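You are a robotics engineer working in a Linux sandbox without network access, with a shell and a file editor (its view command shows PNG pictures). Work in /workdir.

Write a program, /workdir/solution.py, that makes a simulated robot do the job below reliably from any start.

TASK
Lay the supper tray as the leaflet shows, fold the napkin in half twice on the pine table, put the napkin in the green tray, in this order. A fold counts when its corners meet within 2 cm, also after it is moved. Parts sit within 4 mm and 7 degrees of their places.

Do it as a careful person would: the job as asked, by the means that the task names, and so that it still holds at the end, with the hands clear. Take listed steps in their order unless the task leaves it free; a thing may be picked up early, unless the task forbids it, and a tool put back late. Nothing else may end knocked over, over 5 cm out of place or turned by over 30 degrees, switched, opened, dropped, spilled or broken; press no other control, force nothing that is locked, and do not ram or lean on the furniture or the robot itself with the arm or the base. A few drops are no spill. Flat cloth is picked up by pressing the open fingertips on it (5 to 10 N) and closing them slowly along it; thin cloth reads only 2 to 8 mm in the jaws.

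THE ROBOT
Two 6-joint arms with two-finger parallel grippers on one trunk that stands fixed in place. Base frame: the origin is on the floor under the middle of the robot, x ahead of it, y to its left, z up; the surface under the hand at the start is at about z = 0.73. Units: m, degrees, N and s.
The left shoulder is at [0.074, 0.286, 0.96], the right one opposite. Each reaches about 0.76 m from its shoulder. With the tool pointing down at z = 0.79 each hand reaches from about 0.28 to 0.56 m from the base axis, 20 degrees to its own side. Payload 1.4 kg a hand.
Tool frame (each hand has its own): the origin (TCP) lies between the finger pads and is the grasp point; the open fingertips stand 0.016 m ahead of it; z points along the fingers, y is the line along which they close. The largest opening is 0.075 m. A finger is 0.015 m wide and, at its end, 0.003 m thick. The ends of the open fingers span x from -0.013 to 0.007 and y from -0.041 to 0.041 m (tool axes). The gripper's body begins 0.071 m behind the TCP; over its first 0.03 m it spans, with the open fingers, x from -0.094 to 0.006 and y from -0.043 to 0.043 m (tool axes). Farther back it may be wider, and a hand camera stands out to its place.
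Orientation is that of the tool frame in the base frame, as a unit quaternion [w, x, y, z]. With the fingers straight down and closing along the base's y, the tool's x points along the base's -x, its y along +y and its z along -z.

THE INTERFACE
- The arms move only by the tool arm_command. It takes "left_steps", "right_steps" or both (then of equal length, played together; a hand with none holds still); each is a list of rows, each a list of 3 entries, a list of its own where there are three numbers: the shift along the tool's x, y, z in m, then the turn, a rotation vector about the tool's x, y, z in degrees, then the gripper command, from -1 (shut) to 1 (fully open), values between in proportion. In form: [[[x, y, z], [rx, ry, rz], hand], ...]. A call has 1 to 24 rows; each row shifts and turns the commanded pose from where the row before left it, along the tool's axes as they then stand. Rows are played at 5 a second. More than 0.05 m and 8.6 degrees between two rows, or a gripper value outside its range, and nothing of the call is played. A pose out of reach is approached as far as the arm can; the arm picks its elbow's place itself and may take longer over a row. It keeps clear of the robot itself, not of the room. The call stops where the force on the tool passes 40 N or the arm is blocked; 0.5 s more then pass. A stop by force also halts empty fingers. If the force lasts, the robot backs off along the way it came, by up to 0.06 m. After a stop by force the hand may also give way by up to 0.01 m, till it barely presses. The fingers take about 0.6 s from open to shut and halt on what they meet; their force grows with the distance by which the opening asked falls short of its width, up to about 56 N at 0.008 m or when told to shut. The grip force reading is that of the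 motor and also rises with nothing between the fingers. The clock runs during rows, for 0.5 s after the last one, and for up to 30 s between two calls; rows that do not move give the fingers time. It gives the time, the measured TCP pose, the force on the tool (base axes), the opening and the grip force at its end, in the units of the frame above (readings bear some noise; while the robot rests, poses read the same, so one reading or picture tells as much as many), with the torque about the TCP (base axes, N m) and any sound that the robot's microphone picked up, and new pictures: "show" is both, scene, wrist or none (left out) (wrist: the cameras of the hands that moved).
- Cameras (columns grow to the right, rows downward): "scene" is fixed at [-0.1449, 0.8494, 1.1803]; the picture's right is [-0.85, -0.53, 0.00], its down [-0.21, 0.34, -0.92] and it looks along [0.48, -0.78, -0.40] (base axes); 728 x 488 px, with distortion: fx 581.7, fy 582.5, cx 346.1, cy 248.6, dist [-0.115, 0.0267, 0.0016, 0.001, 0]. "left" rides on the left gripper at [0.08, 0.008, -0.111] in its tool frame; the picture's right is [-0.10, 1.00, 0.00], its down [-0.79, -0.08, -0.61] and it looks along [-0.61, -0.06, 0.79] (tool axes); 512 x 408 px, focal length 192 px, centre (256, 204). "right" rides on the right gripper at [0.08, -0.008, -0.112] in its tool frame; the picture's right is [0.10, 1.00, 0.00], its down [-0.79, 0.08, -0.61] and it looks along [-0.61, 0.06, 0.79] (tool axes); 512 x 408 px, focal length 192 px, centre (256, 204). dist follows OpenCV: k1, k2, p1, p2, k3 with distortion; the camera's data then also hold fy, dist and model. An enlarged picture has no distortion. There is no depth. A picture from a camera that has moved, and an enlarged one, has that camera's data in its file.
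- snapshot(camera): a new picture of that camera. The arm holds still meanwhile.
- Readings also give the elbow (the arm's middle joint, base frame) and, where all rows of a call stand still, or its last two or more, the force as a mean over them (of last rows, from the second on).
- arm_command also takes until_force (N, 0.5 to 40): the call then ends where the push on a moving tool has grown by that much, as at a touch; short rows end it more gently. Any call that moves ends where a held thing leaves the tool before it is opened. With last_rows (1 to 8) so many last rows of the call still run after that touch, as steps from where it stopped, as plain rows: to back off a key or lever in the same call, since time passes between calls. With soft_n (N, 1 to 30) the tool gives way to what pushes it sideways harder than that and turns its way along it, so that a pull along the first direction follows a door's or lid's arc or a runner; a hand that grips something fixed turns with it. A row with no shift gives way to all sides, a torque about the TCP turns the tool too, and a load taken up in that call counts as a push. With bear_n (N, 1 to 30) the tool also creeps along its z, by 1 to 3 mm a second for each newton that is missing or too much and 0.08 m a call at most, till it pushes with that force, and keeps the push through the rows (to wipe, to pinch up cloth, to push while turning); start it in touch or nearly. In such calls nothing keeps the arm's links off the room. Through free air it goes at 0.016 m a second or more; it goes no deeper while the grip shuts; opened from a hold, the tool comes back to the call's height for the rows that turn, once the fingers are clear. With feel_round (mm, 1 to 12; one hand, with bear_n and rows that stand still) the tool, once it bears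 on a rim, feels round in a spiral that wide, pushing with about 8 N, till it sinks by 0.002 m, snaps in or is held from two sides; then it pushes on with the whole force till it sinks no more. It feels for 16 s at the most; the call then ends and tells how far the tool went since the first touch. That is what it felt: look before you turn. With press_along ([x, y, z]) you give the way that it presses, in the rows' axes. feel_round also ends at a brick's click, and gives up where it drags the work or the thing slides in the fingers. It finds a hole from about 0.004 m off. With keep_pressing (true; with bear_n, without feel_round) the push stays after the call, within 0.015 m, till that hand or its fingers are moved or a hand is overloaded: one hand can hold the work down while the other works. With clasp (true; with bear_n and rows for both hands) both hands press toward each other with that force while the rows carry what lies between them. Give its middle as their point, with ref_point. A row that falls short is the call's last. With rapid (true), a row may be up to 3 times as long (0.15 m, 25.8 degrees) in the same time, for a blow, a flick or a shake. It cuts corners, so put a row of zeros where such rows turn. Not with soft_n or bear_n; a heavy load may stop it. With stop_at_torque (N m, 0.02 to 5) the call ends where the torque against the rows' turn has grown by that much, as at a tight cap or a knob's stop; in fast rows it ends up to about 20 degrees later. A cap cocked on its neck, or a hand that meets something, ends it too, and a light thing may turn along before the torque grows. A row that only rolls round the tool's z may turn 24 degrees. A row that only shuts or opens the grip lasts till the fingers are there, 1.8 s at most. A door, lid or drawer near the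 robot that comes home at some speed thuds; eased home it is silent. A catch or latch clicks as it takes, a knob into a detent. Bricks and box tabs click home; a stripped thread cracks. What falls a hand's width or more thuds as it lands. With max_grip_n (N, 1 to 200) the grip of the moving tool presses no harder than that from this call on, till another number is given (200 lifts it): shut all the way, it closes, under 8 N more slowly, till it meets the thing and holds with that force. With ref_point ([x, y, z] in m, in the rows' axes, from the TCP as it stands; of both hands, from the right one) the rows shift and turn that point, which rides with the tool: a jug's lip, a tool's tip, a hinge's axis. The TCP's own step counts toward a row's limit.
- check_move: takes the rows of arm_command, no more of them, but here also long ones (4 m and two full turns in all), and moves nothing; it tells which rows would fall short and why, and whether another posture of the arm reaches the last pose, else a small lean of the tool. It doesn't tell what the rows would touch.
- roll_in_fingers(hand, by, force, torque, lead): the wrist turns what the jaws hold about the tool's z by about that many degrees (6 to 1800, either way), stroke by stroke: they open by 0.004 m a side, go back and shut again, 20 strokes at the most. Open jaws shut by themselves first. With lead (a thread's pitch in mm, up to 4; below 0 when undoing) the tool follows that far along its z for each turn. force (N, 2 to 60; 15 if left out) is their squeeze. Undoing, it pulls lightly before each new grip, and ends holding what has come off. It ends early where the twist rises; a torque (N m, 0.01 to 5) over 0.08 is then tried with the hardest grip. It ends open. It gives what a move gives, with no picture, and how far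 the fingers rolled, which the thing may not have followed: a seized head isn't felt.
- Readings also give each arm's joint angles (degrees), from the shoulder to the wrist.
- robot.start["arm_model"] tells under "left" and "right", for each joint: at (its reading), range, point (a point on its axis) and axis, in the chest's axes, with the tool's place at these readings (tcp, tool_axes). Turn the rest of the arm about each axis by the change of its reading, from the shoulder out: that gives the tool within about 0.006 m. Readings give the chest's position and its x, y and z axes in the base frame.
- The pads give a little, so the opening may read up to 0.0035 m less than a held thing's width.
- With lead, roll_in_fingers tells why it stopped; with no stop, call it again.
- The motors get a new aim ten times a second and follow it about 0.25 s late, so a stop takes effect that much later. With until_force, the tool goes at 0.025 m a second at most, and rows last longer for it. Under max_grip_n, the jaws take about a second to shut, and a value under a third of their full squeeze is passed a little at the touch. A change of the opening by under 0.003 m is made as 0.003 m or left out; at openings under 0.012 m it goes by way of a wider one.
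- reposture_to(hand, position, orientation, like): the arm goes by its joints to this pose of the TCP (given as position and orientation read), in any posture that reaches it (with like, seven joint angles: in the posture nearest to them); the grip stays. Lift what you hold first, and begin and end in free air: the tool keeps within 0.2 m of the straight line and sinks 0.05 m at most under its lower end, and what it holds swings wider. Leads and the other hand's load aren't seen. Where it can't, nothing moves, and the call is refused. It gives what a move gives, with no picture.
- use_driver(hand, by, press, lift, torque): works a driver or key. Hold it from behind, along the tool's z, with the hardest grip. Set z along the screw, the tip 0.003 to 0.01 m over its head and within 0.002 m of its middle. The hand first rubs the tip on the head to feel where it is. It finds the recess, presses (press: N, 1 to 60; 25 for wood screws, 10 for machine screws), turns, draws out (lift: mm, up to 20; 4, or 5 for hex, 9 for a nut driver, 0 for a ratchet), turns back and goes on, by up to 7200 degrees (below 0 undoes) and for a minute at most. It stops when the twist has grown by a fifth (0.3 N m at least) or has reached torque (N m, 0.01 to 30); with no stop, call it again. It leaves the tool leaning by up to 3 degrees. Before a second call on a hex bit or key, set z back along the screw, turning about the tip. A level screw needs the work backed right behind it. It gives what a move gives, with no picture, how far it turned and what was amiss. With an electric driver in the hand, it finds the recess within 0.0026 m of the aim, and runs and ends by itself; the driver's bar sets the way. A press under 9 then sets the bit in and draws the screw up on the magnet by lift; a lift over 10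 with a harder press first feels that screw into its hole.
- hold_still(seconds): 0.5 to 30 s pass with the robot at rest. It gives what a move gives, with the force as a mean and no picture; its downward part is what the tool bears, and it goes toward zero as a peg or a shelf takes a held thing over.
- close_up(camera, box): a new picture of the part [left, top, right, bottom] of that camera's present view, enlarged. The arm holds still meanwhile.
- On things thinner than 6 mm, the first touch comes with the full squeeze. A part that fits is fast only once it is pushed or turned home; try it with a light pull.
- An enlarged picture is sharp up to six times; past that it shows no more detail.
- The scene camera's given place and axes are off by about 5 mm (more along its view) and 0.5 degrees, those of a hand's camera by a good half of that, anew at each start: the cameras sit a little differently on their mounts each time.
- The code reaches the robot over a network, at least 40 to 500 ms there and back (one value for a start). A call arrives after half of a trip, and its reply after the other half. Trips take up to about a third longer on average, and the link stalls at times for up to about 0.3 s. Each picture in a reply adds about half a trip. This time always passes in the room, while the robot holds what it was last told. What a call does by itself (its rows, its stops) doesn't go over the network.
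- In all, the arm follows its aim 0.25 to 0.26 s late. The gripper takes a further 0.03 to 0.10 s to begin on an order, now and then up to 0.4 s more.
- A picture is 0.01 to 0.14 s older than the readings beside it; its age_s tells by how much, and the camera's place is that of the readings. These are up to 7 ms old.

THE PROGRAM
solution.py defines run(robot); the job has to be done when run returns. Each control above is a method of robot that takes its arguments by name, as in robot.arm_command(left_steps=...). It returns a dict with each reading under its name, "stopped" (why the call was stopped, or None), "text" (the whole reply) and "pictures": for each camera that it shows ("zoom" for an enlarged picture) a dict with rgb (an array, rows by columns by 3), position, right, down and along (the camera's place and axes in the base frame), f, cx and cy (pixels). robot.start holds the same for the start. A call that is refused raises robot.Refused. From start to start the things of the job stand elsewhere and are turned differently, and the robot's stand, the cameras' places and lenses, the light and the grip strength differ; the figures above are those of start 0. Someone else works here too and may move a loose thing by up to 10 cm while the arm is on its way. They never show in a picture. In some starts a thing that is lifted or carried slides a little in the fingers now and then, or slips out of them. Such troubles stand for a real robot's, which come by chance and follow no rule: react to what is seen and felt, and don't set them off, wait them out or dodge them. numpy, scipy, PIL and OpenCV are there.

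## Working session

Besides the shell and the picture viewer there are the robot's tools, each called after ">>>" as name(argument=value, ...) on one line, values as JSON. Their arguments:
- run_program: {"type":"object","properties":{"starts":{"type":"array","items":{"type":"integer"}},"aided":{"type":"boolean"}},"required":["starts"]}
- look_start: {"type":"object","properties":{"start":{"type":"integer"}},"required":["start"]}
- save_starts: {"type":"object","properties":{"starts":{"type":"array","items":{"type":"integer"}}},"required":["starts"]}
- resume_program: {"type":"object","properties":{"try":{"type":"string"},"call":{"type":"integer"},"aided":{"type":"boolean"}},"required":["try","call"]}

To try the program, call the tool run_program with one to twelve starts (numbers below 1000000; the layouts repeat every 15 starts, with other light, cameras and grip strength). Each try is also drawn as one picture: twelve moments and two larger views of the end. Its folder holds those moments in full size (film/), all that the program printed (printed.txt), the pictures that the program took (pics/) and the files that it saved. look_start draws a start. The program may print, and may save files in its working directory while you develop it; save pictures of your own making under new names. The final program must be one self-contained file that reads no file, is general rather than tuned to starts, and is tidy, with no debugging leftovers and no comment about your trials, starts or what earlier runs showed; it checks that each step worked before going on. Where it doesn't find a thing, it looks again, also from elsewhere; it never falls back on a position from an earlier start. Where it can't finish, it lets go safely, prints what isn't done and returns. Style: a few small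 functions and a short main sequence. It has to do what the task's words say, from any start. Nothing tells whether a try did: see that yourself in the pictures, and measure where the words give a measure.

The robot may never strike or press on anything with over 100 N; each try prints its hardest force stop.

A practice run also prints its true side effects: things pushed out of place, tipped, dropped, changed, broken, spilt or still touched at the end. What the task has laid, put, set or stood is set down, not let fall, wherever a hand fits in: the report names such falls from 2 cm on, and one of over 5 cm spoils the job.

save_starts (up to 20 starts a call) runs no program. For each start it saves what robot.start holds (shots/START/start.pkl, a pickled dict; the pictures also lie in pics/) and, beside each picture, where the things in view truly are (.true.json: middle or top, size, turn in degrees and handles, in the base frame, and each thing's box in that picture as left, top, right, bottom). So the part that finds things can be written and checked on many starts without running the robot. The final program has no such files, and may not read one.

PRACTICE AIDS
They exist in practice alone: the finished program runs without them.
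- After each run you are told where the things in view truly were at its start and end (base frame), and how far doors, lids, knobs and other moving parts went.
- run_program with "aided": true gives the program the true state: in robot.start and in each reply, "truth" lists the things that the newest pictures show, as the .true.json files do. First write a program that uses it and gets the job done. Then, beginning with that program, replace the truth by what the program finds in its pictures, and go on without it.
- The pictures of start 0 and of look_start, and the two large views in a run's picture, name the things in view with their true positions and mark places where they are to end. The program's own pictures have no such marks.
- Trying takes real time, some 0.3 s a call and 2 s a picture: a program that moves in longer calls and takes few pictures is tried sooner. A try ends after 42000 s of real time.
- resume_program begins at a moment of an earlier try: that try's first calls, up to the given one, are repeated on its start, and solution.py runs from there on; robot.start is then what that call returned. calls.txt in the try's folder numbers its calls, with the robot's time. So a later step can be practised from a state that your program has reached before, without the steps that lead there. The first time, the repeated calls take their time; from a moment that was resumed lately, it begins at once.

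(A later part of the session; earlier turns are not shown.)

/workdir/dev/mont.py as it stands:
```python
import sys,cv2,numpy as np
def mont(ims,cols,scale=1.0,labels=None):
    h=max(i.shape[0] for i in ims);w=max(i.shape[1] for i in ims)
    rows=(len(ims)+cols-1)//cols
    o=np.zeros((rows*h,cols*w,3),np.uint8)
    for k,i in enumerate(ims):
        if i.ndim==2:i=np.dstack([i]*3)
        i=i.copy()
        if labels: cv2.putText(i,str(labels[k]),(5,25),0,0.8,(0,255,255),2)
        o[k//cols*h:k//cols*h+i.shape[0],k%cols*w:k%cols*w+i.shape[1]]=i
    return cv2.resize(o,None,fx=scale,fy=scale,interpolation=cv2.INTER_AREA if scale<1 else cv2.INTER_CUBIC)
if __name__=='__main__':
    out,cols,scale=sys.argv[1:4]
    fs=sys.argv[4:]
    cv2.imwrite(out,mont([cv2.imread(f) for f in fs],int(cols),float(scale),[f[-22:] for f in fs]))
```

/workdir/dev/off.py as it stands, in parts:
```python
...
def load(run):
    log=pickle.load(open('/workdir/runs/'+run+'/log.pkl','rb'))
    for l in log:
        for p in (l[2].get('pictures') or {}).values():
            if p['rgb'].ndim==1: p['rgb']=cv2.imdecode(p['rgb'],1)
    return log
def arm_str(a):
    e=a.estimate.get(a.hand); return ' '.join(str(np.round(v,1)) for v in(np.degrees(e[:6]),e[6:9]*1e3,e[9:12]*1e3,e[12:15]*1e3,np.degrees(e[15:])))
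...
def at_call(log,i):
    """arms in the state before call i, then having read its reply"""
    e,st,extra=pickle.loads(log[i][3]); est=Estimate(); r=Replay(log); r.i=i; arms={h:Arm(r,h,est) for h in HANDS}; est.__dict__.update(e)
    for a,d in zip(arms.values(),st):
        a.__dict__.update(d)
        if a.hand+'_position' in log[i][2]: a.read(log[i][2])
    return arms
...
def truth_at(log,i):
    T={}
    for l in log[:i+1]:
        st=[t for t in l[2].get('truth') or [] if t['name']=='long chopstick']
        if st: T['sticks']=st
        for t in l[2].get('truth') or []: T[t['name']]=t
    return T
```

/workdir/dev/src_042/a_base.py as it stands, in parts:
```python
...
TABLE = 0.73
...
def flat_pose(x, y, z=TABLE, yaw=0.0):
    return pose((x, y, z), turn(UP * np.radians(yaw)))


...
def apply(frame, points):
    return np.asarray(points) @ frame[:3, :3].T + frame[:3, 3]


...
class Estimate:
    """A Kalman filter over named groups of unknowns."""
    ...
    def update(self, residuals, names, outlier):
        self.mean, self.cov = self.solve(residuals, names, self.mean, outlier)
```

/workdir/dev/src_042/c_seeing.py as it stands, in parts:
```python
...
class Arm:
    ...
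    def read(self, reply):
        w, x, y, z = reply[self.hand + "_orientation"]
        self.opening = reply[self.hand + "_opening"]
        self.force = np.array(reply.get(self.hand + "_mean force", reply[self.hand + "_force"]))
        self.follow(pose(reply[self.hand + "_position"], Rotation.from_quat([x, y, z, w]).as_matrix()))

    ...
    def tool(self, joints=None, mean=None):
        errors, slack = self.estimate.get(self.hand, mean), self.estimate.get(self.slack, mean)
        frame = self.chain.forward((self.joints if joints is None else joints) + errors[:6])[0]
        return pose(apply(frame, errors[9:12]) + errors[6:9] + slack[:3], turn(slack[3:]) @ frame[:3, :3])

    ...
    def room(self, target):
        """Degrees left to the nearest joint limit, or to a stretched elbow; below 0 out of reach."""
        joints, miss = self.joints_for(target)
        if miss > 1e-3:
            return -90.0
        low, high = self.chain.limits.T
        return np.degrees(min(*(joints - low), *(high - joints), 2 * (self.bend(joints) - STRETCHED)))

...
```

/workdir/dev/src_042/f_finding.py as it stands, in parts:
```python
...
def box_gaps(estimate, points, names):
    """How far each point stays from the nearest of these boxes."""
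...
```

```bash
cd /workdir; cat src/b_models.py | sed -n 1,143p
```

```text
# ---------------------------------------------------------------- what things look like

class Edge(namedtuple("Edge", "rows outward colour top_only")):
    """The outermost of some rows of points, one under the other; its colour falls off outward.

    With top_only it counts only where the topmost row is outermost.
    """

    def seen_from(self, camera):
        rays = self.rows - camera[:3, 3]
        outermost = np.arctan2(np.sum(rays * self.outward, axis=2), -rays[..., 2]).argmax(axis=0)
        points = self.rows[outermost, np.arange(len(outermost))]
        return points, np.cross(UP, self.outward), ~(self.top_only & (outermost > 0))


class Silhouette(namedtuple("Silhouette", "body cover colour")):
    """The outline of a convex body, where another one does not cover it."""

    def seen_from(self, camera):
        def flat(points):
            local = apply(np.linalg.inv(camera), points)
            return np.float32(1000 * local[:, :2] / local[:, 2:])

        corners = self.body[cv2.convexHull(flat(self.body), clockwise=True, returnPoints=False).ravel()]
        points = np.concatenate([np.linspace(a, b, 1 + int(np.linalg.norm(b - a) / 0.004), endpoint=False)
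                                 for a, b in zip(corners, np.roll(corners, -1, axis=0))])
        ways, cover = np.roll(points, -1, axis=0) - points, cv2.convexHull(flat(self.cover))
        shown = [cv2.pointPolygonTest(cover, point.tolist(), True) < -5 for point in flat(points + ways / 2)]
        return points + ways / 2, unit(ways), np.array(shown)


PINE_WARMTH, PINE_TINT, PINE_LIGHT = 0.39, 0.04, 115
CONTRAST = {
    "red": lambda r, g, b: r - 1.6 * g + 0.45 * b,
    "gold": lambda r, g, b: g - 0.6 * b,
    "green": lambda r, g, b: (1.5 * g - r - 0.5 * b) * 70 / (g + 60),
    "celadon": lambda r, g, b: 1.6 * g - r,
    "navy": lambda r, g, b: b - r,
    "white": lambda r, g, b: np.minimum(r, b),
}


def lathed(profile):
    return np.concatenate([circle(radius) + z * UP for radius, z in profile])


def round_edge(profile, colour, top_only=False, centre=(0, 0), sense=1):
    return Edge(lathed(profile).reshape(len(profile), -1, 3) + (*centre, 0), sense * circle(1.0), colour, top_only)


def straight_edges(corners, heights, colour, trim, top_only=False):
    """The sides of an anticlockwise polygon, without its corners."""
    corners, edges = np.pad(corners, ((0, 0), (0, 1))), []
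    for a, b in zip(corners, np.roll(corners, -1, axis=0)):
        along, count = unit(b - a), max(6, int(np.linalg.norm(b - a) / 0.008))
        rows = np.array([np.linspace(a + trim * along, b - trim * along, count) + z * UP for z in heights])
        edges.append(Edge(rows, np.tile(np.cross(along, UP), (count, 1)), colour, top_only))
    return edges


def rectangle(x, y):
    return np.array([(x, y), (-x, y), (-x, -y), (x, -y)])


TRAY_HALF, TRAY_FLOOR, REST_TOP = (0.085, 0.1375), 0.005, 0.0195
GREEN_HALF, GREEN_FLOOR, GREEN_RIM = 0.105, 0.005, 0.030
STICK_HALF, STICK_THICK, STAND_TOP = 0.106, 0.007, 0.0135
NAPKIN, CLOTH = 0.322, 0.0013

# What stands in the hands' way: half its ground plan, its height, and how much it leans back.
Box = namedtuple("Box", "half height slope")
BOXES = {
    "tray": Box(TRAY_HALF, 0.012, 0),
    "green tray": Box((GREEN_HALF, GREEN_HALF), GREEN_RIM, 0),
    "stand": Box((0.032, 0.095), 0.02, 0),
    "leaflet": Box((0.09, 0.21), 0.27, 0.7),
}

# The rim's radius and height, the same for points down the wall, and the radius of the foot.
Vessel = namedtuple("Vessel", "radius height wall foot colour")
VESSELS = {
    "rice bowl": Vessel(0.0497, 0.0545, [(0.0497, 0.0545), (0.043, 0.023)], 0.0243, "white"),
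    "relish dish": Vessel(0.0287, 0.0265, [(0.0265, 0.0265), (0.0287, 0.0255), (0.0273, 0.013)], 0.0182, "green"),
    "tea cup": Vessel(0.0267, 0.0575, [(0.0267, 0.0575), (0.0255, 0.02), (0.0248, 0.014)], 0.0201, "navy"),
}
FOOT, RING = 0.006, 0.0043    # the height of the feet, and how far outside them the tray's gold rings run
STICKS = ("first chopstick", "second chopstick")

# The leaflet's steps, as places in the tray's frame: x away from the diner, y to the diner's left.
PLACES = {
    "rice bowl": (0.0225, 0.078, TRAY_FLOOR),
    "relish dish": (0.030, -0.018, TRAY_FLOOR),
    "tea cup": (0.030, -0.094, TRAY_FLOOR),
    "first chopstick": (-0.0615, 0, REST_TOP + STICK_THICK / 2),
    "second chopstick": (-0.05, 0, REST_TOP + STICK_THICK / 2),
}
# The jaws' opening before a thing is taken, while it is held, and to let it go.
OPENINGS = {"rice bowl": (0.03, 0.005, 0.02), "relish dish": (WIDE, 0.057, 0.068),
            "tea cup": (WIDE, 0.053, 0.066), **dict.fromkeys(STICKS, (0.018, 0.006, 0.0095))}

STICK_PLAN = rectangle(0.003, STICK_HALF) * [(0.8, 1), (0.8, 1), (1.17, 1), (1.17, 1)]
# A chopstick's outline, and that of its top alone for when its sides are in the shade. The third edge is the thick end.
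STICK_OUTLINES = [straight_edges(STICK_PLAN, heights, "white", 0.001) for heights in ((0.003, -0.003), (0.003,))]
BODIES = {**{name: lathed([*v.wall, (v.foot, 0)]) for name, v in VESSELS.items()},
          **dict.fromkeys(STICKS, np.concatenate([side.rows[0] for side in STICK_OUTLINES[0]]))}
EDGES = {
    # The vessels are known by their rims alone, as their glossy walls mirror what they stand on.
    "rice bowl": [round_edge([VESSELS["rice bowl"][:2]], "white")],
    "relish dish": [round_edge([VESSELS["relish dish"][:2]], "celadon")],
    "tea cup": [round_edge([(0.0267, 0.0575), (0.0255, 0.013)], "navy", True),
                round_edge([(0.0235, 0.0575)], "navy", sense=-1)],
    "tray": straight_edges(rectangle(*TRAY_HALF), (0.013, 0.004), "red", 0.016)
    + [round_edge([(v.foot + RING + sense * 0.002, z) for z in (0.010, TRAY_FLOOR)], "gold", True, PLACES[name][:2], sense)
       for name, v in VESSELS.items() for sense in (1, -1)],
    "green tray": straight_edges(rectangle(GREEN_HALF, GREEN_HALF), (GREEN_RIM, 0), "green", 0.02, True),
}


def held_edges(name):
    """A vessel in the hand shows from the side, so all of its outline is used."""
    vessel = VESSELS[name]
    body, foot = (lathed([*part, (vessel.foot, FOOT)]) for part in (vessel.wall, [(vessel.foot, 0)]))
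    return [Silhouette(body, foot, vessel.colour), Silhouette(foot, body, vessel.colour), *EDGES[name][1:]]


# Convex pieces of the gripper in the tool's frame; a finger's y counts from its inner face.
FINGER = [
    [(0.006, 0, TIP), (0.006, 0.003, TIP), (-0.009, 0, TIP), (-0.009, 0.003, TIP),
     (0.006, 0, -0.056), (0.006, 0.022, -0.056), (-0.05, 0, -0.056), (-0.05, 0.022, -0.056)],
    [(-0.009, 0, TIP), (-0.094, 0, -0.05), (-0.094, 0.008, -0.056), (0, 0, -0.056), (0, 0.02, -0.056)],
]
PALM = list(itertools.product((-0.09, 0.006), (-0.05, 0.05), (-0.056, -0.1)))
WRIST = [list(itertools.product((0.0, 0.1), (-0.025, 0.025), (-0.1, -0.135))),
         list(itertools.product((-0.09, 0.0), (-0.045, 0.045), (-0.1, -0.2)))]
FINGER_END = np.array([(0.005, 0.0077, -0.012), (0.006, 0.0027, 0.015), (0.006, 0.0002, TIP),
                       (-0.008, 0.0002, TIP), (-0.02, 0.0002, 0.004)])


def gripper_pieces(opening):
    return [(np.array(piece) + [0, opening / 2, 0]) * [1, side, 1]
            for piece in FINGER for side in (1, -1)] + [np.array(PALM)]
```

```bash
cd /workdir/dev; cat off.py; cat t85.py; cat tips.py; cat t88.py
```

```text
"""offline helpers: exec the sources, draw fits"""
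import glob,pickle,sys,time,json
from mont import mont
SHOWN=[];VERB=[True]
def TRACE(kind,*a):
    if kind=='fit':
        view,name,mean,points,pixels,found,matched,res=a
        TRACE.last=(name,len(found),int(found.sum()),int(matched),round(float(np.median(abs(res))),2))
        if VERB[0]: print('   fit',*TRACE.last)
        if not hasattr(view,'im'): view.im=cv2.resize(np.uint8(np.clip(view.rgb[...,::-1],0,255)),None,fx=2,fy=2,interpolation=cv2.INTER_CUBIC); SHOWN.append(view.im)
        u=view.pixels(apply(view.arm.estimate.where(name,mean),points),view.camera(mean))
        for p,q,f in zip(u,pixels,found):
            cv2.circle(view.im,tuple(np.int32(p*2+1).tolist()),2 if view.f<250 else 5,(255,255,0) if f else (255,0,255),-1)
            if f: cv2.circle(view.im,tuple(np.int32(q*2+1).tolist()),1,(0,0,255),-1)
    elif VERB[0]: print('  ',kind,*a)
for f in sorted(glob.glob('/workdir/src/*.py')): exec(compile(open(f).read(),f,'exec'))
np.set_printoptions(linewidth=200,suppress=True,precision=4)
A=np.array
def load(run):
    log=pickle.load(open('/workdir/runs/'+run+'/log.pkl','rb'))
    for l in log:
        for p in (l[2].get('pictures') or {}).values():
            if p['rgb'].ndim==1: p['rgb']=cv2.imdecode(p['rgb'],1)
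    return log
def arm_str(a):
    e=a.estimate.get(a.hand); return ' '.join(str(np.round(v,1)) for v in(np.degrees(e[:6]),e[6:9]*1e3,e[9:12]*1e3,e[12:15]*1e3,np.degrees(e[15:])))
class Replay:
    class Refused(Exception): pass
    def __init__(s,log): s.log=log; s.i=0; s.start=log[0][2]
    def __getattr__(s,n):
        def f(**k):
            s.i+=1; assert s.log[s.i][0]==n,(s.i,n,s.log[s.i][0]); return s.log[s.i][2]
        return f
def at_call(log,i):
    """arms in the state before call i, then having read its reply"""
    e,st,extra=pickle.loads(log[i][3]); est=Estimate(); r=Replay(log); r.i=i; arms={h:Arm(r,h,est) for h in HANDS}; est.__dict__.update(e)
    for a,d in zip(arms.values(),st):
        a.__dict__.update(d)
        if a.hand+'_position' in log[i][2]: a.read(log[i][2])
    return arms
def view_at(log,i,h=None):
    arms=at_call(log,i); h=log[i][1].get('camera',h); P=log[i][2]['pictures']
    return View(arms[h],P.get('zoom') or P[h])
def truth_at(log,i):
    T={}
    for l in log[:i+1]:
        st=[t for t in l[2].get('truth') or [] if t['name']=='long chopstick']
        if st: T['sticks']=st
        for t in l[2].get('truth') or []: T[t['name']]=t
    return T
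from off import *
import re
for run in ('035_start169','036_start184','038_start199'):
    try: log=load(run)
    except Exception as e: print(run,e); continue
    L=open('/workdir/runs/'+run+'/out.txt').read().split('\n'); call=0; n=0
    for l in L:
        m=re.match(r'#(\d+)',l)
        if m: call=int(m[1])
        if 'NOTE lever' in l and n<9:
            n+=1
            arms=at_call(log,call); a=arms['left']; g=a.estimate.where('green tray'); T=truth_at(log,call)
            gt=flat_pose(*T['green tray']['centre'][:2],TABLE,T['green tray']['yaw']+90)
            print(run,call,l.strip()[11:],'| tip in tray',np.round(apply(np.linalg.inv(g),tip(a))*1e3),'est-true',np.round(difference(gt,g)[:2]*1e3),'F',log[call][2].get('left_force'))
    print(np.round(apply(np.linalg.inv(gt),T['napkin']['own_corners'])*1e3), T['green tray']['size'])
"""tips.py RUNGLOB marker offsets cols [box]: crops of the k-th last 'tips' close-ups before each marker line"""
import sys,glob,re,pickle,cv2
from mont import mont
ims=[];lab=[]
box=eval(sys.argv[5]) if len(sys.argv)>5 else (.2,.2,.85,.8)
for g in sys.argv[1].split(','):
  for d in sorted(glob.glob('/workdir/runs/'+g.replace('_','_start'))):
    txt=open(d+'/out.txt').read(); log=None
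    for m in re.finditer(sys.argv[2],txt):
        log=log or pickle.load(open(d+'/log.pkl','rb'))
        cs=[int(c) for c in re.findall(r'^#(\d+) close_up',txt[:m.start()],re.M)]
        h=re.findall(r'HELD (.*)',txt[:m.start()])[-1]
        for k in eval(sys.argv[3]+','):
            im=cv2.imdecode(log[cs[-k]][2]['pictures']['zoom']['rgb'],1)[...,::-1]; H,W=im.shape[:2]
            im=im[int(box[1]*H):int(box[3]*H),int(box[0]*W):int(box[2]*W)]; f=(1900//int(sys.argv[4]))/im.shape[1]
            ims.append(cv2.resize(im,None,fx=f,fy=f,interpolation=cv2.INTER_AREA)); lab.append('%s:%d %s'%(d.split('start')[-1],cs[-k],h))
cv2.imwrite('/workdir/dev/m1.jpg',mont(ims,int(sys.argv[4]),1,lab))
import glob,re,pickle,cv2,ast,numpy as np,sys
from mont import mont
rows=[]
for g in sys.argv[1:]:
  for d in sorted(glob.glob('/workdir/runs/%s_start*'%g)):
    txt=open(d+'/out.txt').read()
    m2=re.search(r'napkin FOLD2 (\[\[.*\]\])',txt)
    if not m2: continue
    m=list(re.finditer('napkin scooped',txt[:m2.start()]))[-1]; n=len(re.findall('napkin scooped',txt[:m2.start()]))
    log=pickle.load(open(d+'/log.pkl','rb'))
    cs=[int(c) for c in re.findall(r'^#(\d+) close_up',txt[:m.start()],re.M)]
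    h=re.findall(r'HELD (.*)',txt[:m.start()])[-1]; dr=re.findall(r'drift press (\[.*?\])',txt[:m.start()])[-1]
    ends=re.findall(r'NOTE ends \[ *(\S+)',txt[m.start():m2.start()])
    c=np.array(ast.literal_eval(m2[1]))*1e3
    ims=[cv2.imdecode(log[cs[-k]][2]['pictures']['zoom']['rgb'],1)[...,::-1] for k in (3,2,1)]
    H,W=ims[0].shape[:2]
    ims=[cv2.resize(im[int(.3*H):int(.68*H),int(.25*W):int(.75*W)],(236,143),interpolation=cv2.INTER_AREA) for im in ims]
    rows.append((c[1,1]-c[0,1],c[2,1]-c[1,1],c[2,2]-c[0,2],d[-3:],n,h,dr,ends,np.vstack([ims[0],ims[2]])))
rows.sort(key=lambda r:r[0])
for r in rows: print('c1 %4.0f c2-c1 %3.0f z %2.0f'%r[:3],*r[3:8])
cv2.imwrite('m1.jpg',mont([r[-1] for r in rows],8,1,['%s %d %d'%(r[3],r[0],r[1]) for r in rows]))
```

```bash
cd /workdir/dev; cat > t90.py <<'E'
from off import *
import re,ast
for d in sorted(glob.glob('/workdir/runs/03[68]_start*')+glob.glob('/workdir/runs/042_start*')):
    run=d.split('/')[-1]; log=pickle.load(open(d+'/log.pkl','rb')); call=0; out=[]; L=open(d+'/out.txt').read().split('\n')
    for n,l in enumerate(L):
        m=re.match(r'#(\d+)',l)
        if m: call=int(m[1])
        m=re.match(r'   corners (\[\[.*?\]\]) ',l)
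        if m and 'NOTE spread' in L[n+2]:
            c=np.c_[np.array(ast.literal_eval(m[1]))/1e3,[TABLE]*4]
            e,_,_=pickle.loads(log[min(call+1,len(log)-1)][3]); est=Estimate(); est.__dict__.update(e)
            T=truth_at(log,call); gt=flat_pose(*T['green tray']['centre'][:2],TABLE,T['green tray']['yaw']+90)
            tg=(np.abs(apply(np.linalg.inv(gt),T['napkin']['own_corners'])[:,:2]).max(axis=1)-.105).min()
            last=not any(x.startswith('   reaching') for x in L[n+3:n+4]) and 'lever' not in ''.join(L[n+3:n+14])
            out.append('%d/%d%s'%(box_gaps(est,c,['green tray']).min()*1e3,tg*1e3,'*'*last))
    print(run[-3:],int(run[-3:])%15,*out)
E
python3 t90.py
```

```text
180 0 27/30 26/29* 25/29*
181 1 -24/-18 12/17* 12/17*
182 2 -29/-29 1/2 8/10* 8/10*
184 4 -4/-2 -1/-2 -2/0 -3/0 2/7 18/23* 18/23*
185 5 5/9* 5/9*
186 6 45/46 51/56* 52/56*
187 7 25/27 12/14* 11/14*
188 8 27/29 38/40* 39/40* 44/45 39/39* 39/39* 39/39 37/38* 37/38* 31/34 28/29* 28/29 45/45*
189 9 -2/0 7/7* 7/7*
190 10 -29/-30 4/7* 3/7* 5/7 20/23* 20/23*
191 11 7/10 15/19* 15/19*
194 14 -3/0 4/7*
196 1 -23/-18 15/18* 15/18* 14/18* 9/14 20/24* 20/24*
197 2 -29/-29 2/6 3/7* 4/7*
198 3 -5/0 19/21* 20/21* 20/20* 19/23 15/17* 15/17*
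199 4 -5/-2 -3/-2 -3/-2 1/-2* 0/-2 0/-2 0/0 5/0*
200 5 4/9* 4/9* 6/11* 2/7 5/9* 5/9*
201 6 46/46 72/53 48/53* 51/53*
203 8 27/29 41/44* 41/44*
204 9
205 10 -29/-30 0/1 23/26 25/27* 24/27* 12/17 9/14* 14/18 9/14* 9/14* 7/12 6/9* 7/9*
207 12 -12/0 6/8* 6/8 10/11*
208 13 51/53 20/22* 20/22* 21/24* 21/24 17/20* 17/20*
209 14 -4/0 7/8* 7/8*
210 0 27/30* 27/30*
211 1 -23/-18 10/13* 10/13*
212 2 -29/-29 0/0 0/0 0/2 2/3 1/4 5/10 1/12 12/23 0/6 7/9 10/14* 11/14*
213 3 -6/1 17/19* 16/19*
214 4 -4/-2 -3/-2 7/0 3/0 7/0* 5/0*
216 6 44/46 48/52* 47/52* 58/63 61/64* 84/73 52/54 45/49* 45/49 46/49*
218 8 28/29 37/38* 36/38*
219 9 0/0 1/5 9/12* 9/12*
220 10 -29/-30 1/2 12/16 17/18* 17/18* 11/14 12/15 15/18* 20/24 9/12*
223 13 51/53 26/28* 26/28*
227 2 -29/-29 0/0 1/1 2/4 3/4* 3/4*
229 4 -3/-2 -1/-2 0/-2 -1/-2 -1/-2 -1/-2 3/6 0/0 6/17 9/13 8/10* 6/10* 9/13 12/16*
```

```bash
cd /workdir; awk '/NOTE spread/{f=1} f' runs/042_start216/out.txt | grep -v "fit \|^   ERR\|snapshot\|close_up" | awk '/FOLD1/{exit} {print}' | cut -c1-170 | sed -n '1,8p;/NOTE strip/,$p' | grep -v "reaching\|corners \[" | head -120
```

```text
   NOTE spread [ 75. -30.   7.] gain 70 slack 134 [0, 2] 
#111 t=152.2 {'show': 'wrist'}  l15 [0.536 0.067 0.784] F[-0.6, -0.1, 1.2] o=14.4 g=0 r15 [ 0.406 -0.093  0.803] F[0.0, -0.4, 0.7] o=26.2 g=0
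#112 t=153.8 {'max_grip_n': 200}  l2 [0.534 0.069 0.751] F[0.5, -0.4, -0.6] o=14.4 g=0 r2 [ 0.407 -0.091  0.78 ] F[0.1, -0.8, -0.1] o=12.9 g=0
#113 t=156.0   l6 [0.541 0.066 0.737] F[-2.9, 0.7, 8.4] o=14.4 g=0 r6 [ 0.403 -0.094  0.754] F[0.7, -0.3, 4.5] o=12.9 g=0
   drift press [ 4.6 -0.9  8.2][-0.2 -1.2 -0. ] [1.7 0.1 2.7][ 0.1 -0.3 -0. ]
#114 t=160.2   l16 [0.649 0.09  0.737] F[-2.8, -0.8, 7.7] o=14.1 g=0 r16 [ 0.447 -0.189  0.752] F[-1.5, 1.5, 5.2] o=12.9 g=0
   NOTE strip [ 0.2   -0.132] 7
#214 t=285.2 {'show': 'wrist'}  l16 [0.568 0.101 0.792] F[1.5, -0.1, 0.7] o=52.8 g=0 r16 [ 0.576 -0.197  0.796] F[0.7, -0.3, 0.2] o=54.7 g=0
   side left -164 155
   side right -155 155
#215 t=286.9 {'max_grip_n': 200}  l2 [0.557 0.109 0.758] F[3.0, -1.1, -0.1] o=52.8 g=0 r2 [ 0.577 -0.187  0.772] F[-1.6, -0.7, 0.4] o=54.7 g=0
#216 t=289.0   l6 [0.562 0.107 0.745] F[-0.6, 1.8, 12.7] o=52.8 g=0 r6 [ 0.578 -0.189  0.749] F[-3.6, -0.5, 8.8] o=51.7 g=0
   drift press [0.8 0.6 7. ][0.8 0.1 0.5] [ 0.8 -4.   0.7][-0.   0.2 -0.5]
#217 t=292.5   l6 [0.562 0.106 0.745] F[-0.1, -0.4, 11.5] o=21.7 g=0 r6 [ 0.579 -0.189  0.749] F[-2.8, -1.2, 7.8] o=21.7 g=0
  napkin gathered [[0.716, -0.206, 0.731], [0.707, 0.112, 0.731], [0.417, 0.096, 0.731], [0.45, -0.224, 0.731]] 0.754 0.9
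   drift ease [ 1.5 -0.3  1.2][-0.1  0.2  0.1] [ 1.3 -3.6  0.4][-0.3 -0.1 -0.2]
#218 t=294.3   l4 [0.562 0.105 0.747] F[2.1, 0.2, -0.2] o=21.7 g=0 r4 [ 0.578 -0.186  0.758] F[5.3, 1.0, -1.1] o=21.7 g=0
#219 t=295.3   l1 [0.56  0.105 0.749] F[1.4, 0.0, -0.5] o=21.7 g=0 r1 [ 0.576 -0.187  0.756] F[0.5, 1.1, 0.4] o=21.7 g=0
   steer [-2.1 -0.1 -2.4] [-1.  -0.7 -0.7]
#220 t=297.3 {'show': 'wrist'}  l3 [0.559 0.106 0.749] F[1.0, -0.6, 0.6] o=1.5 g=55 r3 [ 0.577 -0.187  0.759] F[0.9, 0.0, 0.7] o=2.3 g=42
   HELD [1.5, 2.3] [6.6, 11.4]
  napkin pinched [[0.704, -0.213, 0.731], [0.7, 0.109, 0.731], [0.414, 0.089, 0.731], [0.467, -0.227, 0.731]] 0.76 0.86
   side left -65 135
   side right -129 123
#221 t=298.9   l1 [0.559 0.107 0.75 ] F[-0.2, -0.4, -0.4] o=31.5 g=0 r1 [ 0.577 -0.187  0.759] F[0.9, -0.3, 0.4] o=31.9 g=0
#222 t=300.4 {'max_grip_n': 200}  l1 [0.558 0.108 0.762] F[0.2, 1.2, 0.3] o=31.5 g=0 r1 [ 0.58  -0.187  0.771] F[6.5, 0.6, -0.2] o=31.9 g=0
#223 t=302.4   l6 [0.559 0.11  0.745] F[-1.1, -0.2, 10.1] o=31.9 g=0 r6 [ 0.578 -0.188  0.749] F[-3.5, -0.4, 9.2] o=32.3 g=0
   drift press [-1.3  2.8  1.8][1.1 0.5 0.3] [ 0.2 -2.4  0.5][-0.2  0.  -0.4]
#224 t=304.7   l6 [0.561 0.111 0.746] F[2.6, -1.0, 8.0] o=74.9 g=0 r6 [ 0.581 -0.186  0.75 ] F[2.6, 0.3, 8.6] o=74.9 g=0
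  napkin smoothed [[0.722, -0.205, 0.731], [0.716, 0.107, 0.731], [0.404, 0.085, 0.731], [0.466, -0.228, 0.731]] 0.753 0.92
   drift ease [1.2 4.2 2.8][1.  0.2 0.8] [ 3.4 -0.8  1.2][-0.2 -0.8 -0.1]
#225 t=306.6   l5 [0.561 0.107 0.793] F[-1.6, 0.1, -0.2] o=74.9 g=0 r5 [ 0.577 -0.187  0.793] F[-2.4, -0.4, 0.7] o=74.9 g=0
#226 t=308.6   l6 [0.561 0.108 0.85 ] F[3.2, -0.1, -0.2] o=74.9 g=0 r6 [ 0.567 -0.19   0.852] F[3.8, 0.7, 0.0] o=74.9 g=0
Trying again: the fingers do not hold the napkin's middle line
#227 t=312.2 {'show': 'wrist'}  l14 [0.314 0.118 1.019] F[-1.4, 0.3, -0.5] o=74.9 g=0 r14 [ 0.318 -0.185  1.032] F[-0.1, -0.5, -0.2] o=74.9 g=0
  napkin seen [[0.722, -0.205, 0.731], [0.716, 0.108, 0.731], [0.403, 0.085, 0.731], [0.463, -0.228, 0.731]] 0.754 0.93
   NOTE spread [-9.  9.  1.] gain 3 slack 23 [1, 3] 
#228 t=317.7 {'show': 'wrist'}  l18 [0.444 0.071 0.801] F[-1.0, 0.2, 0.2] o=14.1 g=0 r18 [ 0.677 -0.174  0.81 ] F[-1.0, 0.4, 1.2] o=13.7 g=0
#229 t=319.4 {'max_grip_n': 200}  l2 [0.441 0.072 0.769] F[0.3, 0.2, 1.2] o=14.1 g=0 r2 [ 0.676 -0.173  0.778] F[0.9, -0.6, -0.7] o=13.7 g=0
#230 t=321.4   l6 [0.44  0.074 0.746] F[1.0, -0.4, 6.8] o=14.1 g=0 r6 [ 0.68  -0.173  0.758] F[-2.3, -0.3, 6.1] o=13.7 g=0
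   drift press [ 1.8 -1.1  5.2][ 0.  -0.8  0.2] [1.9 3.2 3.4][ 0.1 -0.3 -0.1]
#231 t=323.3   l5 [0.432 0.074 0.745] F[2.2, -0.7, 5.5] o=14.1 g=0 r5 [ 0.707 -0.161  0.758] F[-5.9, -1.6, 7.3] o=13.7 g=0
   drift ease [16.6 -6.1  5.3][-1.7 -3.3 -0. ] [ 2.  -1.   3.3][ 0.  -0.4 -0.2]
#232 t=325.1   l5 [0.415 0.081 0.786] F[2.0, -0.7, -0.2] o=14.1 g=0 r5 [ 0.704 -0.16   0.796] F[1.4, 1.2, -0.9] o=13.7 g=0
#233 t=329.0 {'show': 'wrist'}  l15 [0.318 0.116 1.018] F[-0.2, 0.0, -0.9] o=74.9 g=0 r15 [ 0.315 -0.182  1.029] F[0.0, -0.2, 0.2] o=74.9 g=0
  napkin seen [[0.748, -0.186, 0.731], [0.706, 0.13, 0.731], [0.388, 0.088, 0.731], [0.446, -0.228, 0.731]] 0.738 1.0
   NOTE spread [-5. -1. -2.] gain 3 slack 5 [1, 3] 
   NOTE strip [ 0.202 -0.138] 6
#234 t=334.4 {'show': 'wrist'}  l16 [0.557 0.102 0.802] F[1.6, -1.0, 0.9] o=52.8 g=0 r16 [ 0.581 -0.192  0.793] F[-3.8, -0.7, -0.2] o=52.8 g=0
   side left -162 159
   side right -153 159
#235 t=336.1 {'max_grip_n': 200}  l2 [0.551 0.104 0.764] F[3.6, -1.3, -0.6] o=52.8 g=0 r2 [ 0.596 -0.178  0.779] F[3.2, 0.5, -0.5] o=52.8 g=0
#236 t=338.3   l6 [0.551 0.106 0.746] F[-1.7, 0.1, 10.6] o=52.8 g=0 r6 [ 0.59  -0.177  0.75 ] F[-2.9, -1.1, 8.6] o=52.8 g=0
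   drift press [-1.7 -0.3  4.6][ 0.7  0.4 -0.2] [1.2 2.1 1. ][-0.2 -0.1  0. ]
#237 t=341.4   l6 [0.551 0.106 0.746] F[0.6, 0.0, 10.0] o=20.5 g=2 r6 [ 0.59  -0.178  0.751] F[3.4, 1.2, 7.9] o=21.7 g=0
  napkin gathered [[0.732, -0.191, 0.731], [0.691, 0.128, 0.731], [0.405, 0.087, 0.731], [0.461, -0.228, 0.731]] 0.748 0.91
   drift ease [-1.7 -1.7  1. ][ 0.2  0.2 -0.2] [1.7 1.2 1.1][-0.2 -0.3 -0.1]
#238 t=343.0   l4 [0.55  0.105 0.748] F[0.6, 0.3, -0.6] o=20.1 g=0 r4 [ 0.593 -0.176  0.766] F[2.5, 0.5, -1.4] o=21.7 g=0
#239 t=344.2   l2 [0.548 0.106 0.751] F[0.9, -0.5, -0.2] o=20.1 g=0 r2 [ 0.592 -0.176  0.756] F[1.8, 0.4, 0.0] o=21.7 g=0
   steer [-1.9  0.8 -2. ] [-1.  -0.1 -0.7]
#240 t=346.0 {'show': 'wrist'}  l3 [0.548 0.106 0.753] F[2.2, -0.4, -0.3] o=1.9 g=55 r3 [ 0.591 -0.175  0.754] F[-5.4, -0.4, 0.3] o=1.9 g=39
   HELD [1.9, 1.9] [9.4, 5.8]
  napkin pinched [[0.731, -0.189, 0.731], [0.685, 0.129, 0.731], [0.405, 0.08, 0.731], [0.492, -0.227, 0.731]] 0.75 0.87
   side left -141 139
   side right -127 132
#241 t=347.6   l1 [0.548 0.107 0.754] F[-0.1, 0.1, -0.9] o=31.9 g=0 r1 [ 0.592 -0.176  0.754] F[-1.0, 0.1, -0.5] o=31.9 g=0
#242 t=348.6 {'max_grip_n': 200}  l1 [0.552 0.106 0.764] F[-1.2, -0.2, -0.7] o=31.9 g=0 r1 [ 0.585 -0.178  0.76 ] F[1.3, -0.2, -1.0] o=31.9 g=0
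#243 t=350.7   l6 [0.554 0.108 0.746] F[1.6, -1.5, 9.4] o=31.9 g=0 r6 [ 0.587 -0.178  0.75 ] F[-0.4, 0.0, 8.6] o=31.9 g=0
   drift press [-0.4 -0.   2. ][0.5 0.2 0. ] [-1.6  1.3  1.1][-0.2  0.2  0.2]
#244 t=358.5   l6 [0.557 0.107 0.746] F[1.6, -0.6, 9.6] o=74.9 g=0 r6 [ 0.591 -0.177  0.751] F[0.9, -0.6, 9.4] o=74.9 g=0
  napkin smoothed [[0.734, -0.19, 0.731], [0.703, 0.124, 0.731], [0.393, 0.078, 0.731], [0.486, -0.226, 0.731]] 0.752 0.92
   drift ease [ 2.8 -0.8  2.2][ 0.1 -0.5  0.1] [2.2 1.9 1.3][-0.2 -0.5 -0.1]
#245 t=360.3   l5 [0.555 0.108 0.791] F[4.2, -1.0, 0.1] o=74.9 g=0 r5 [ 0.589 -0.177  0.797] F[-0.1, 0.7, 0.0] o=74.9 g=0
#246 t=362.3   l6 [0.554 0.106 0.85 ] F[1.1, -0.7, 0.3] o=74.9 g=0 r6 [ 0.581 -0.178  0.859] F[3.6, 0.3, 0.4] o=74.9 g=0
Trying again: the fingers do not hold the napkin's middle line
#247 t=365.8 {'show': 'wrist'}  l13 [0.317 0.117 1.013] F[-0.3, 0.1, -1.6] o=74.9 g=0 r13 [ 0.316 -0.182  1.034] F[0.3, -0.2, 0.1] o=74.9 g=0
   find green tray [ 0.676  0.47   0.252 -8.   ]
  napkin seen [[0.734, -0.19, 0.731], [0.703, 0.124, 0.731], [0.392, 0.078, 0.731], [0.48, -0.228, 0.731]] 0.749 0.93
   NOTE spread [-39.   2.   2.] gain 15 slack 64 [1, 3] 
#248 t=371.7 {'show': 'wrist'}  l19 [0.466 0.042 0.808] F[-0.2, 0.1, 0.0] o=14.4 g=0 r19 [ 0.689 -0.156  0.808] F[-1.0, -0.5, 0.5] o=14.1 g=0
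#249 t=373.3 {'max_grip_n': 200}  l2 [0.465 0.043 0.77 ] F[-3.6, 1.5, 0.0] o=14.4 g=0 r2 [ 0.692 -0.155  0.786] F[-0.1, 0.0, 0.6] o=14.1 g=0
#250 t=375.3   l6 [0.464 0.043 0.746] F[1.6, 0.2, 7.4] o=14.4 g=0 r6 [ 0.689 -0.156  0.759] F[-1.3, 0.2, 5.1] o=14.1 g=0
   drift press [ 0.9 -1.7  3.7][-0.  -0.6 -0.2] [-0.3  4.   4.2][0.3 0.1 0.1]
#251 t=377.7   l8 [0.43  0.062 0.745] F[2.8, -1.3, 3.8] o=14.4 g=0 r8 [ 0.698 -0.164  0.759] F[-4.7, 2.2, 6.2] o=14.1 g=0
   drift ease [15.2 -9.9  3.7][-1.6 -3.3 -0. ] [-4.1 17.6  3.9][1.5 0.3 1.6]
#252 t=379.6   l5 [0.415 0.073 0.788] F[-1.6, -0.4, -0.7] o=14.4 g=0 r5 [ 0.702 -0.177  0.801] F[-2.0, -0.2, -0.4] o=14.1 g=0
#253 t=383.4 {'show': 'wrist'}  l15 [0.32  0.111 1.019] F[-0.3, 1.4, -0.8] o=74.9 g=0 r15 [ 0.314 -0.187  1.033] F[0.4, -1.0, -0.4] o=74.9 g=0
   find green tray [  0.911   0.446   0.262 -16.   ]
  napkin seen [[0.721, -0.176, 0.731], [0.676, 0.127, 0.731], [0.357, 0.104, 0.731], [0.425, -0.208, 0.731]] 0.74 0.94
   NOTE spread [ 23. -11.  -2.] gain 47 slack 25 [0, 2] 
#254 t=389.2 {'show': 'wrist'}  l16 [0.606 0.102 0.79 ] F[0.6, 0.6, 0.8] o=14.4 g=0 r16 [ 0.446 -0.17   0.807] F[-0.5, 0.0, 0.7] o=14.1 g=0
#255 t=390.7 {'max_grip_n': 200}  l2 [0.606 0.102 0.762] F[-1.1, -0.6, 0.4] o=14.4 g=0 r2 [ 0.443 -0.171  0.777] F[-0.4, 0.3, 1.1] o=14.1 g=0
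#256 t=392.8   l6 [0.604 0.103 0.74 ] F[-1.1, 0.6, 6.9] o=14.4 g=0 r6 [ 0.443 -0.174  0.752] F[1.5, 1.9, 3.4] o=14.1 g=0
   drift press [-1.1 -0.9  4.3][ 0.3 -0.2 -0.1] [0.3 1.  1.5][ 0.3  0.  -0.4]
#257 t=394.8   l6 [0.628 0.1   0.718] F[-2.8, 1.0, 3.7] o=14.1 g=0 r6 [ 0.445 -0.186  0.753] F[-1.1, 1.4, 6.7] o=13.7 g=0
   drift ease [-17.1   1.4 -19.2][1.7 4.  0. ] [1.5 9.8 1.6][ 1.7  0.  -0. ]
#258 t=396.9   l6 [0.622 0.099 0.768] F[-1.6, 0.4, -0.6] o=20.1 g=0 r6 [ 0.445 -0.184  0.808] F[0.0, 0.3, -0.9] o=19.8 g=0
Trying again: a pose is out of reach
#259 t=400.9 {'show': 'wrist'} stopped in row 13 (left hand): the arm was blocked; the commanded pose is now the measured one l13 [0.312 0.121 1.007] F[-0.9, 1.5, -2.2] o
Trying again: a move was stopped: stopped in row 13 (left hand): the arm was blocked; the commanded pose is now the measured one
#260 t=402.7 {'show': 'wrist'}  l4 [0.321 0.115 1.029] F[-0.9, 1.6, -1.8] o=74.9 g=0 r4 [ 0.315 -0.183  1.034] F[-0.6, -0.2, -0.5] o=74.9 g=0
  napkin seen [[0.744, -0.191, 0.731], [0.703, 0.125, 0.731], [0.394, 0.102, 0.731], [0.428, -0.217, 0.731]] 0.742 0.99
   NOTE spread [-1. -4.  1.] gain 1 slack 8 [0, 2] 
   NOTE strip [ 0.2   -0.132] 7
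#261 t=408.1 {'show': 'wrist'}  l16 [0.562 0.105 0.8  ] F[3.2, -0.5, -0.8] o=52.8 g=0 r16 [ 0.575 -0.189  0.799] F[-1.2, -0.3, -0.6] o=52.8 g=0
   side left -171 101
#262 t=411.9 {'show': 'wrist'}  l13 [0.313 0.119 1.015] F[0.1, 0.4, -2.1] o=74.9 g=0 r13 [ 0.318 -0.181  1.03 ] F[0.8, 0.0, -0.4] o=74.9 g=0
  napkin seen [[0.744, -0.191, 0.731], [0.703, 0.125, 0.731], [0.394, 0.102, 0.731], [0.428, -0.217, 0.731]] 0.742 0.99
   NOTE spread [-3. -3.  1.] gain 1 slack 6 [0, 2] 
#263 t=417.4 {'show': 'wrist'}  l17 [0.64  0.093 0.782] F[4.7, -1.4, -0.7] o=14.4 g=0 r17 [ 0.45  -0.183  0.805] F[-0.3, 0.8, -0.2] o=13.7 g=0
#264 t=419.2 {'max_grip_n': 200}  l2 [0.655 0.087 0.797] F[-2.3, -0.3, 0.8] o=14.4 g=0 r2 [ 0.45  -0.183  0.777] F[0.0, 0.1, 1.2] o=13.7 g=0
#265 t=420.6  stopped in row 3 (left hand): the force on the tool passed its limit at 68 N (the readings are from after the stop); the commanded pose is now the measured 
#266 t=422.6   l6 [0.634 0.096 0.798] F[3.1, -1.4, -0.8] o=20.5 g=0 r6 [ 0.448 -0.185  0.824] F[0.3, 0.1, -1.2] o=19.8 g=0
Trying again: a stroke was stopped: stopped in row 3 (left hand): the force on the tool passed its limit at 68 N (the readings are from after the stop); the commanded pos
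#267 t=426.0 {'show': 'wrist'}  l13 [0.318 0.116 1.017] F[-1.0, 1.1, -0.8] o=74.9 g=0 r13 [ 0.316 -0.183  1.033] F[-0.2, -0.1, -1.1] o=74.5 g=0
  napkin seen [[0.744, -0.191, 0.731], [0.704, 0.124, 0.731], [0.394, 0.102, 0.731], [0.428, -0.217, 0.731]] 0.741 0.99
   NOTE spread [-2. -4.  1.] gain 1 slack 7 [0, 2] 
   NOTE strip [ 0.202 -0.138] 6
#268 t=431.5 {'show': 'wrist'}  l16 [0.561 0.108 0.803] F[1.0, -0.3, 0.5] o=52.8 g=0 r16 [ 0.573 -0.191  0.796] F[-2.6, -0.5, -0.7] o=53.6 g=0
   side left -163 148
```

```bash
cd /workdir; sed -n '/^class Arm/,/^class View/p' src/c_seeing.py; cd dev; cat > t91.py <<'E'
from off import *
log=load('042_start216')
for i in (113,114,254,255,256,257,258,259,260,263,264,265,266):
    a=at_call(log,i)['left']; r=log[i][2]
    print(i,np.round(np.degrees(a.joints),1),np.round(r['left_position'],3),'tool',np.round(a.tool()[:3,3],3),'z',np.round(a.tool()[:3,2],2),'room %.1f'%a.room(a.tool()),r['left_elbow'],r['left_force'])
for i in (113,230,254,263): print(i,arm_str(at_call(log,i)['left']))
print(np.degrees(a.chain.limits).round())
print(log[264][2]['text'][:300]); print(log[257][1]['left_steps'][:2]);print(log[264][1]['left_steps'])
E
python3 t91.py
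```

```text
class Arm:
    """One arm with the estimate of its errors."""

    # Joint offsets, shift of the base, shift of the tool, shift and turn of the camera.
    SIGMA = np.r_[np.radians([0.5, 1, 1, 4, 3, 4]), [0.02] * 3, [0.006] * 3, [0.003] * 3, [0.005] * 3]
    # What those leave unexplained; it changes as the joints move.
    SLACK = np.array([0.0012] * 3 + [0.004] * 3)

    def __init__(self, robot, hand, estimate):
        start = robot.start
        self.robot, self.hand, self.estimate, self.slack = robot, hand, estimate, hand + " slack"
        self.chain = Chain(start["arm_model"][hand], np.array(start["chest position"]))
        self.joints, self.side = self.chain.home, 1 if hand == "left" else -1
        estimate.reset(hand, 0.0, self.SIGMA)
        estimate.reset(self.slack, 0.0, self.SLACK)
        self.read(start)
        self.aim, self.asked, self.load = self.reading, self.opening, 0.0
        self.mount = np.linalg.inv(self.reading) @ camera_reading(start["pictures"][hand])
        self.gains = colour_gains(start["pictures"][hand]["rgb"])
        self.anchor()

    def anchor(self):
        """Take in that the fingertips lie within some millimetres of their reading."""
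        def residuals(mean):
            return (self.tool(mean=mean) - self.reading)[:3, 3] / 0.007
        self.estimate.update(residuals, [self.hand], 9)

    def read(self, reply):
        w, x, y, z = reply[self.hand + "_orientation"]
        self.opening = reply[self.hand + "_opening"]
        self.force = np.array(reply.get(self.hand + "_mean force", reply[self.hand + "_force"]))
        self.follow(pose(reply[self.hand + "_position"], Rotation.from_quat([x, y, z, w]).as_matrix()))

    def follow(self, reading):
        joints = self.chain.inverse(reading, self.joints)[0]
        kept = np.exp(-np.linalg.norm(joints - self.joints))
        self.estimate.fade(self.slack, kept, self.SLACK * np.sqrt(1 - kept ** 2))
        self.reading, self.joints = reading, joints

    def tool(self, joints=None, mean=None):
        errors, slack = self.estimate.get(self.hand, mean), self.estimate.get(self.slack, mean)
        frame = self.chain.forward((self.joints if joints is None else joints) + errors[:6])[0]
        return pose(apply(frame, errors[9:12]) + errors[6:9] + slack[:3], turn(slack[3:]) @ frame[:3, :3])

    def camera_in_tool(self, mean=None):
        errors = self.estimate.get(self.hand, mean)
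        return pose(self.mount[:3, 3] + errors[12:15], turn(errors[15:]) @ self.mount[:3, :3])

    def joints_for(self, target):
        """The joint readings at which the tool truly has this pose, and the distance left over."""
        errors, slack = self.estimate.get(self.hand), self.estimate.get(self.slack)
        rotation = turn(-slack[3:]) @ target[:3, :3]
        position = target[:3, 3] - slack[:3] - errors[6:9] - rotation @ errors[9:12]
        joints, miss = self.chain.inverse(pose(position, rotation), self.chain.home)
        return joints - errors[:6], miss

    def reading_for(self, target):
        joints = self.joints_for(target)[0]
        return self.chain.forward(joints)[0] @ np.linalg.inv(self.tool(joints)) @ target

    def bend(self, joints):
        """The elbow's angle, less a margin where the wrist truly lies farther out than it reads."""
        shift = np.r_[self.estimate.get(self.hand)[6:9], 0, 0, 0]
        return joints[2] + 0.75 * min(0, np.linalg.pinv(self.chain.forward(joints)[1])[2] @ shift)

    def room(self, target):
        """Degrees left to the nearest joint limit, or to a stretched elbow; below 0 out of reach."""
        joints, miss = self.joints_for(target)
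        if miss > 1e-3:
            return -90.0
        low, high = self.chain.limits.T
        return np.degrees(min(*(joints - low), *(high - joints), 2 * (self.bend(joints) - STRETCHED)))

    def drawn_in(self, reading):
        """This reading, or one nearer to the shoulder if it would stretch the elbow."""
        for _ in range(20):
            if self.bend(self.chain.inverse(reading, self.joints)[0]) > STRETCHED - 0.02:
                break
            reading = shifted(reading, 0.004 * unit((self.chain.points[0] - reading[:3, 3]) * (1, 1, 0)))
        return reading


def camera_reading(picture):
    axes = np.c_[picture["right"], picture["down"], picture["along"]]
    return pose(picture["position"], turn(turn_of(axes)))


def hues(rgb):
    """How far each pixel tends to yellow rather than blue, and to red rather than green."""
    r, g, b = np.moveaxis(np.log(rgb + 6), -1, 0)
    return g - b, r - 1.45 * g + 0.45 * b


def colour_gains(rgb):
    """The gains that take a camera's colour cast and dimness out of a picture of the pine table."""
    rgb, gains = cv2.blur(np.float32(rgb), (3, 3)), np.ones(3)
    for _ in range(3):
        warm, tint = hues(rgb * gains)
        woody = (rgb[..., 0] > 45) & (rgb[..., 0] < 250) & (np.abs(tint - PINE_TINT) < 0.17) & (warm > 0.25)
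        if woody.mean() > 0.02:
            excess = np.median(warm[woody]) - PINE_WARMTH
            gains *= np.exp([PINE_TINT - np.median(tint[woody]) - 0.45 * excess, 0, excess])
            gains *= max(1, PINE_LIGHT / np.median(rgb[woody, 1])) / gains[1]
    return np.float32(gains)


class View:
113 [ 31.9  55.5  87.3   3.4 117.8  33.1] [0.541 0.066 0.737] tool [0.529 0.066 0.751] z [ 0.71  0.13 -0.69] room 60.2 [0.2611, 0.174, 1.11] [-2.9, 0.7, 8.4]
114 [ 23.6  74.6  47.8  20.4 111.8  25.5] [0.649 0.09  0.737] tool [0.638 0.091 0.751] z [ 0.71  0.12 -0.7 ] room 43.4 [0.311, 0.19, 1.0311] [-2.8, -0.8, 7.7]
254 [19.7 60.6 59.8 27.7 89.4  0.5] [0.606 0.102 0.79 ] tool [0.602 0.107 0.799] z [ 0.55 -0.18 -0.81] room 57.4 [0.295, 0.216, 1.09] [0.6, 0.6, 0.8]
255 [19.7 63.1 61.6 23.4 89.4  0.5] [0.606 0.102 0.762] tool [0.602 0.107 0.771] z [ 0.55 -0.18 -0.81] room 54.9 [0.3001, 0.214, 1.0801] [-1.1, -0.6, 0.4]
256 [19.6 65.4 62.2 20.8 89.3  0.3] [0.604 0.103 0.74 ] tool [0.6   0.108 0.749] z [ 0.55 -0.18 -0.82] room 52.6 [0.3049, 0.2119, 1.0699] [-1.1, 0.6, 6.9]
257 [19.1 83.3 29.3 40.2 88.9  0.1] [0.628 0.1   0.718] tool [0.623 0.105 0.725] z [ 0.48 -0.16 -0.86] room 8.7 [0.3271, 0.207, 0.9899] [-2.8, 1.0, 3.7]
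258 [19.4 81.5 21.  52.  89.1  0. ] [0.622 0.099 0.768] tool [0.617 0.104 0.775] z [ 0.46 -0.15 -0.87] room -7.9 [0.3251, 0.206, 0.9988] [-1.6, 0.4, -0.6]
259 [34.6  9.  87.7 74.5 95.1 25.3] [0.312 0.121 1.007] tool [0.312 0.12  1.014] z [ 0.24 -0.03 -0.97] room 13.5 [0.1101, 0.265, 1.2208] [-0.9, 1.5, -2.2]
260 [34.5  9.7 81.8 77.  95.  25.6] [0.321 0.115 1.029] tool [0.321 0.114 1.037] z [ 0.28 -0.05 -0.96] room 11.0 [0.113, 0.2641, 1.22] [-0.9, 1.6, -1.8]
263 [19.2 79.2 24.3 46.  88.4  0.9] [0.64  0.093 0.782] tool [0.634 0.098 0.789] z [ 0.52 -0.18 -0.83] room -1.3 [0.324, 0.2079, 1.0099] [4.7, -1.4, -0.7]
264 [19.2 71.4 39.1 32.  88.3  0.6] [0.655 0.087 0.797] tool [0.648 0.092 0.806] z [ 0.62 -0.22 -0.76] room 28.3 [0.3153, 0.211, 1.0438] [-2.3, -0.3, 0.8]
265 [19.1 76.6 38.  34.2 88.3  0.5] [0.636 0.095 0.746] tool [0.631 0.1   0.753] z [ 0.53 -0.19 -0.82] room 26.0 [0.322, 0.2092, 1.021] [0.9, 0.4, -0.2]
266 [19.1 73.5 32.  44.  88.3  0.5] [0.634 0.096 0.798] tool [0.629 0.101 0.806] z [ 0.53 -0.19 -0.83] room 13.9 [0.318, 0.211, 1.0348] [3.1, -1.4, -0.8]
113 [ 0.2  0.4  0.  -4.   1.6  0.3] [-15.7   5.6  -0. ] [ -0.8   0.1 -11.6] [4.3 2.1 1.3] [ 0.1 -0.2 -0.2]
230 [ 0.2  0.8 -0.8 -3.5  1.5  0.1] [-15.3   6.    0.8] [ 0.1  0.3 -8.1] [5.4 2.1 0.2] [ 0.1 -0.4 -0.2]
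254 [ 0.2  1.  -1.2 -3.3  1.5  0.2] [-17.    6.4   0.2] [-0.9  0.4 -6.6] [ 6.  2. -1.] [ 0.  -0.4 -0.2]
263 [ 0.2  0.9 -1.3 -3.   1.5  0.2] [-16.9   6.2  -1.5] [-0.9  0.2 -6.6] [ 6.   1.9 -1. ] [ 0.  -0.4 -0.2]
[[-148.  173.]
 [ -88.  118.]
 [   2.  175.]
 [ -88.   88.]
 [   2.  178.]
 [-118.  118.]]
t: 419.2
left_position: [0.6547, 0.0869, 0.7968]
left_orientation: [0.314, 0.158, 0.934, -0.069]
left_force: [-2.3, -0.3, 0.8]
left_wrist_torque: [0.0, -0.02, 0.01]
left_opening: 0.0144
left_grip_force: 0.1
left_joint angles: [19.2, 71.4, 0.0, 39.1, 32.1, 88.3, 0.5]
left_elbow: [0.3153, 0.211, 1.043
[[[-0.007812013130701234, 0.002572622007661396, 0.004448096626085474], [0.034103207373348245, 0.04003674142482092, -0.02537787275647894], -0.6266666666666667], [[-0.005944105698459157, 0.0015709556168739258, 0.0034013008044749826], [0.020045678496697923, 0.03183689766815196, -0.015183600143558998], -0.6266666666666667]]
[[[0.007880242625611822, 0.0008230789345886058, 0.009933805967439702], [-0.09947080188446286, -0.3746903502476196, 0.1997104830203199], -0.6266666666666667], [[0.007947832063987526, 0.000778291214284188, 0.009883441305448104], [-0.09947080188446189, -0.37469035024762487, 0.19971048302031916], -0.6266666666666667]]
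```

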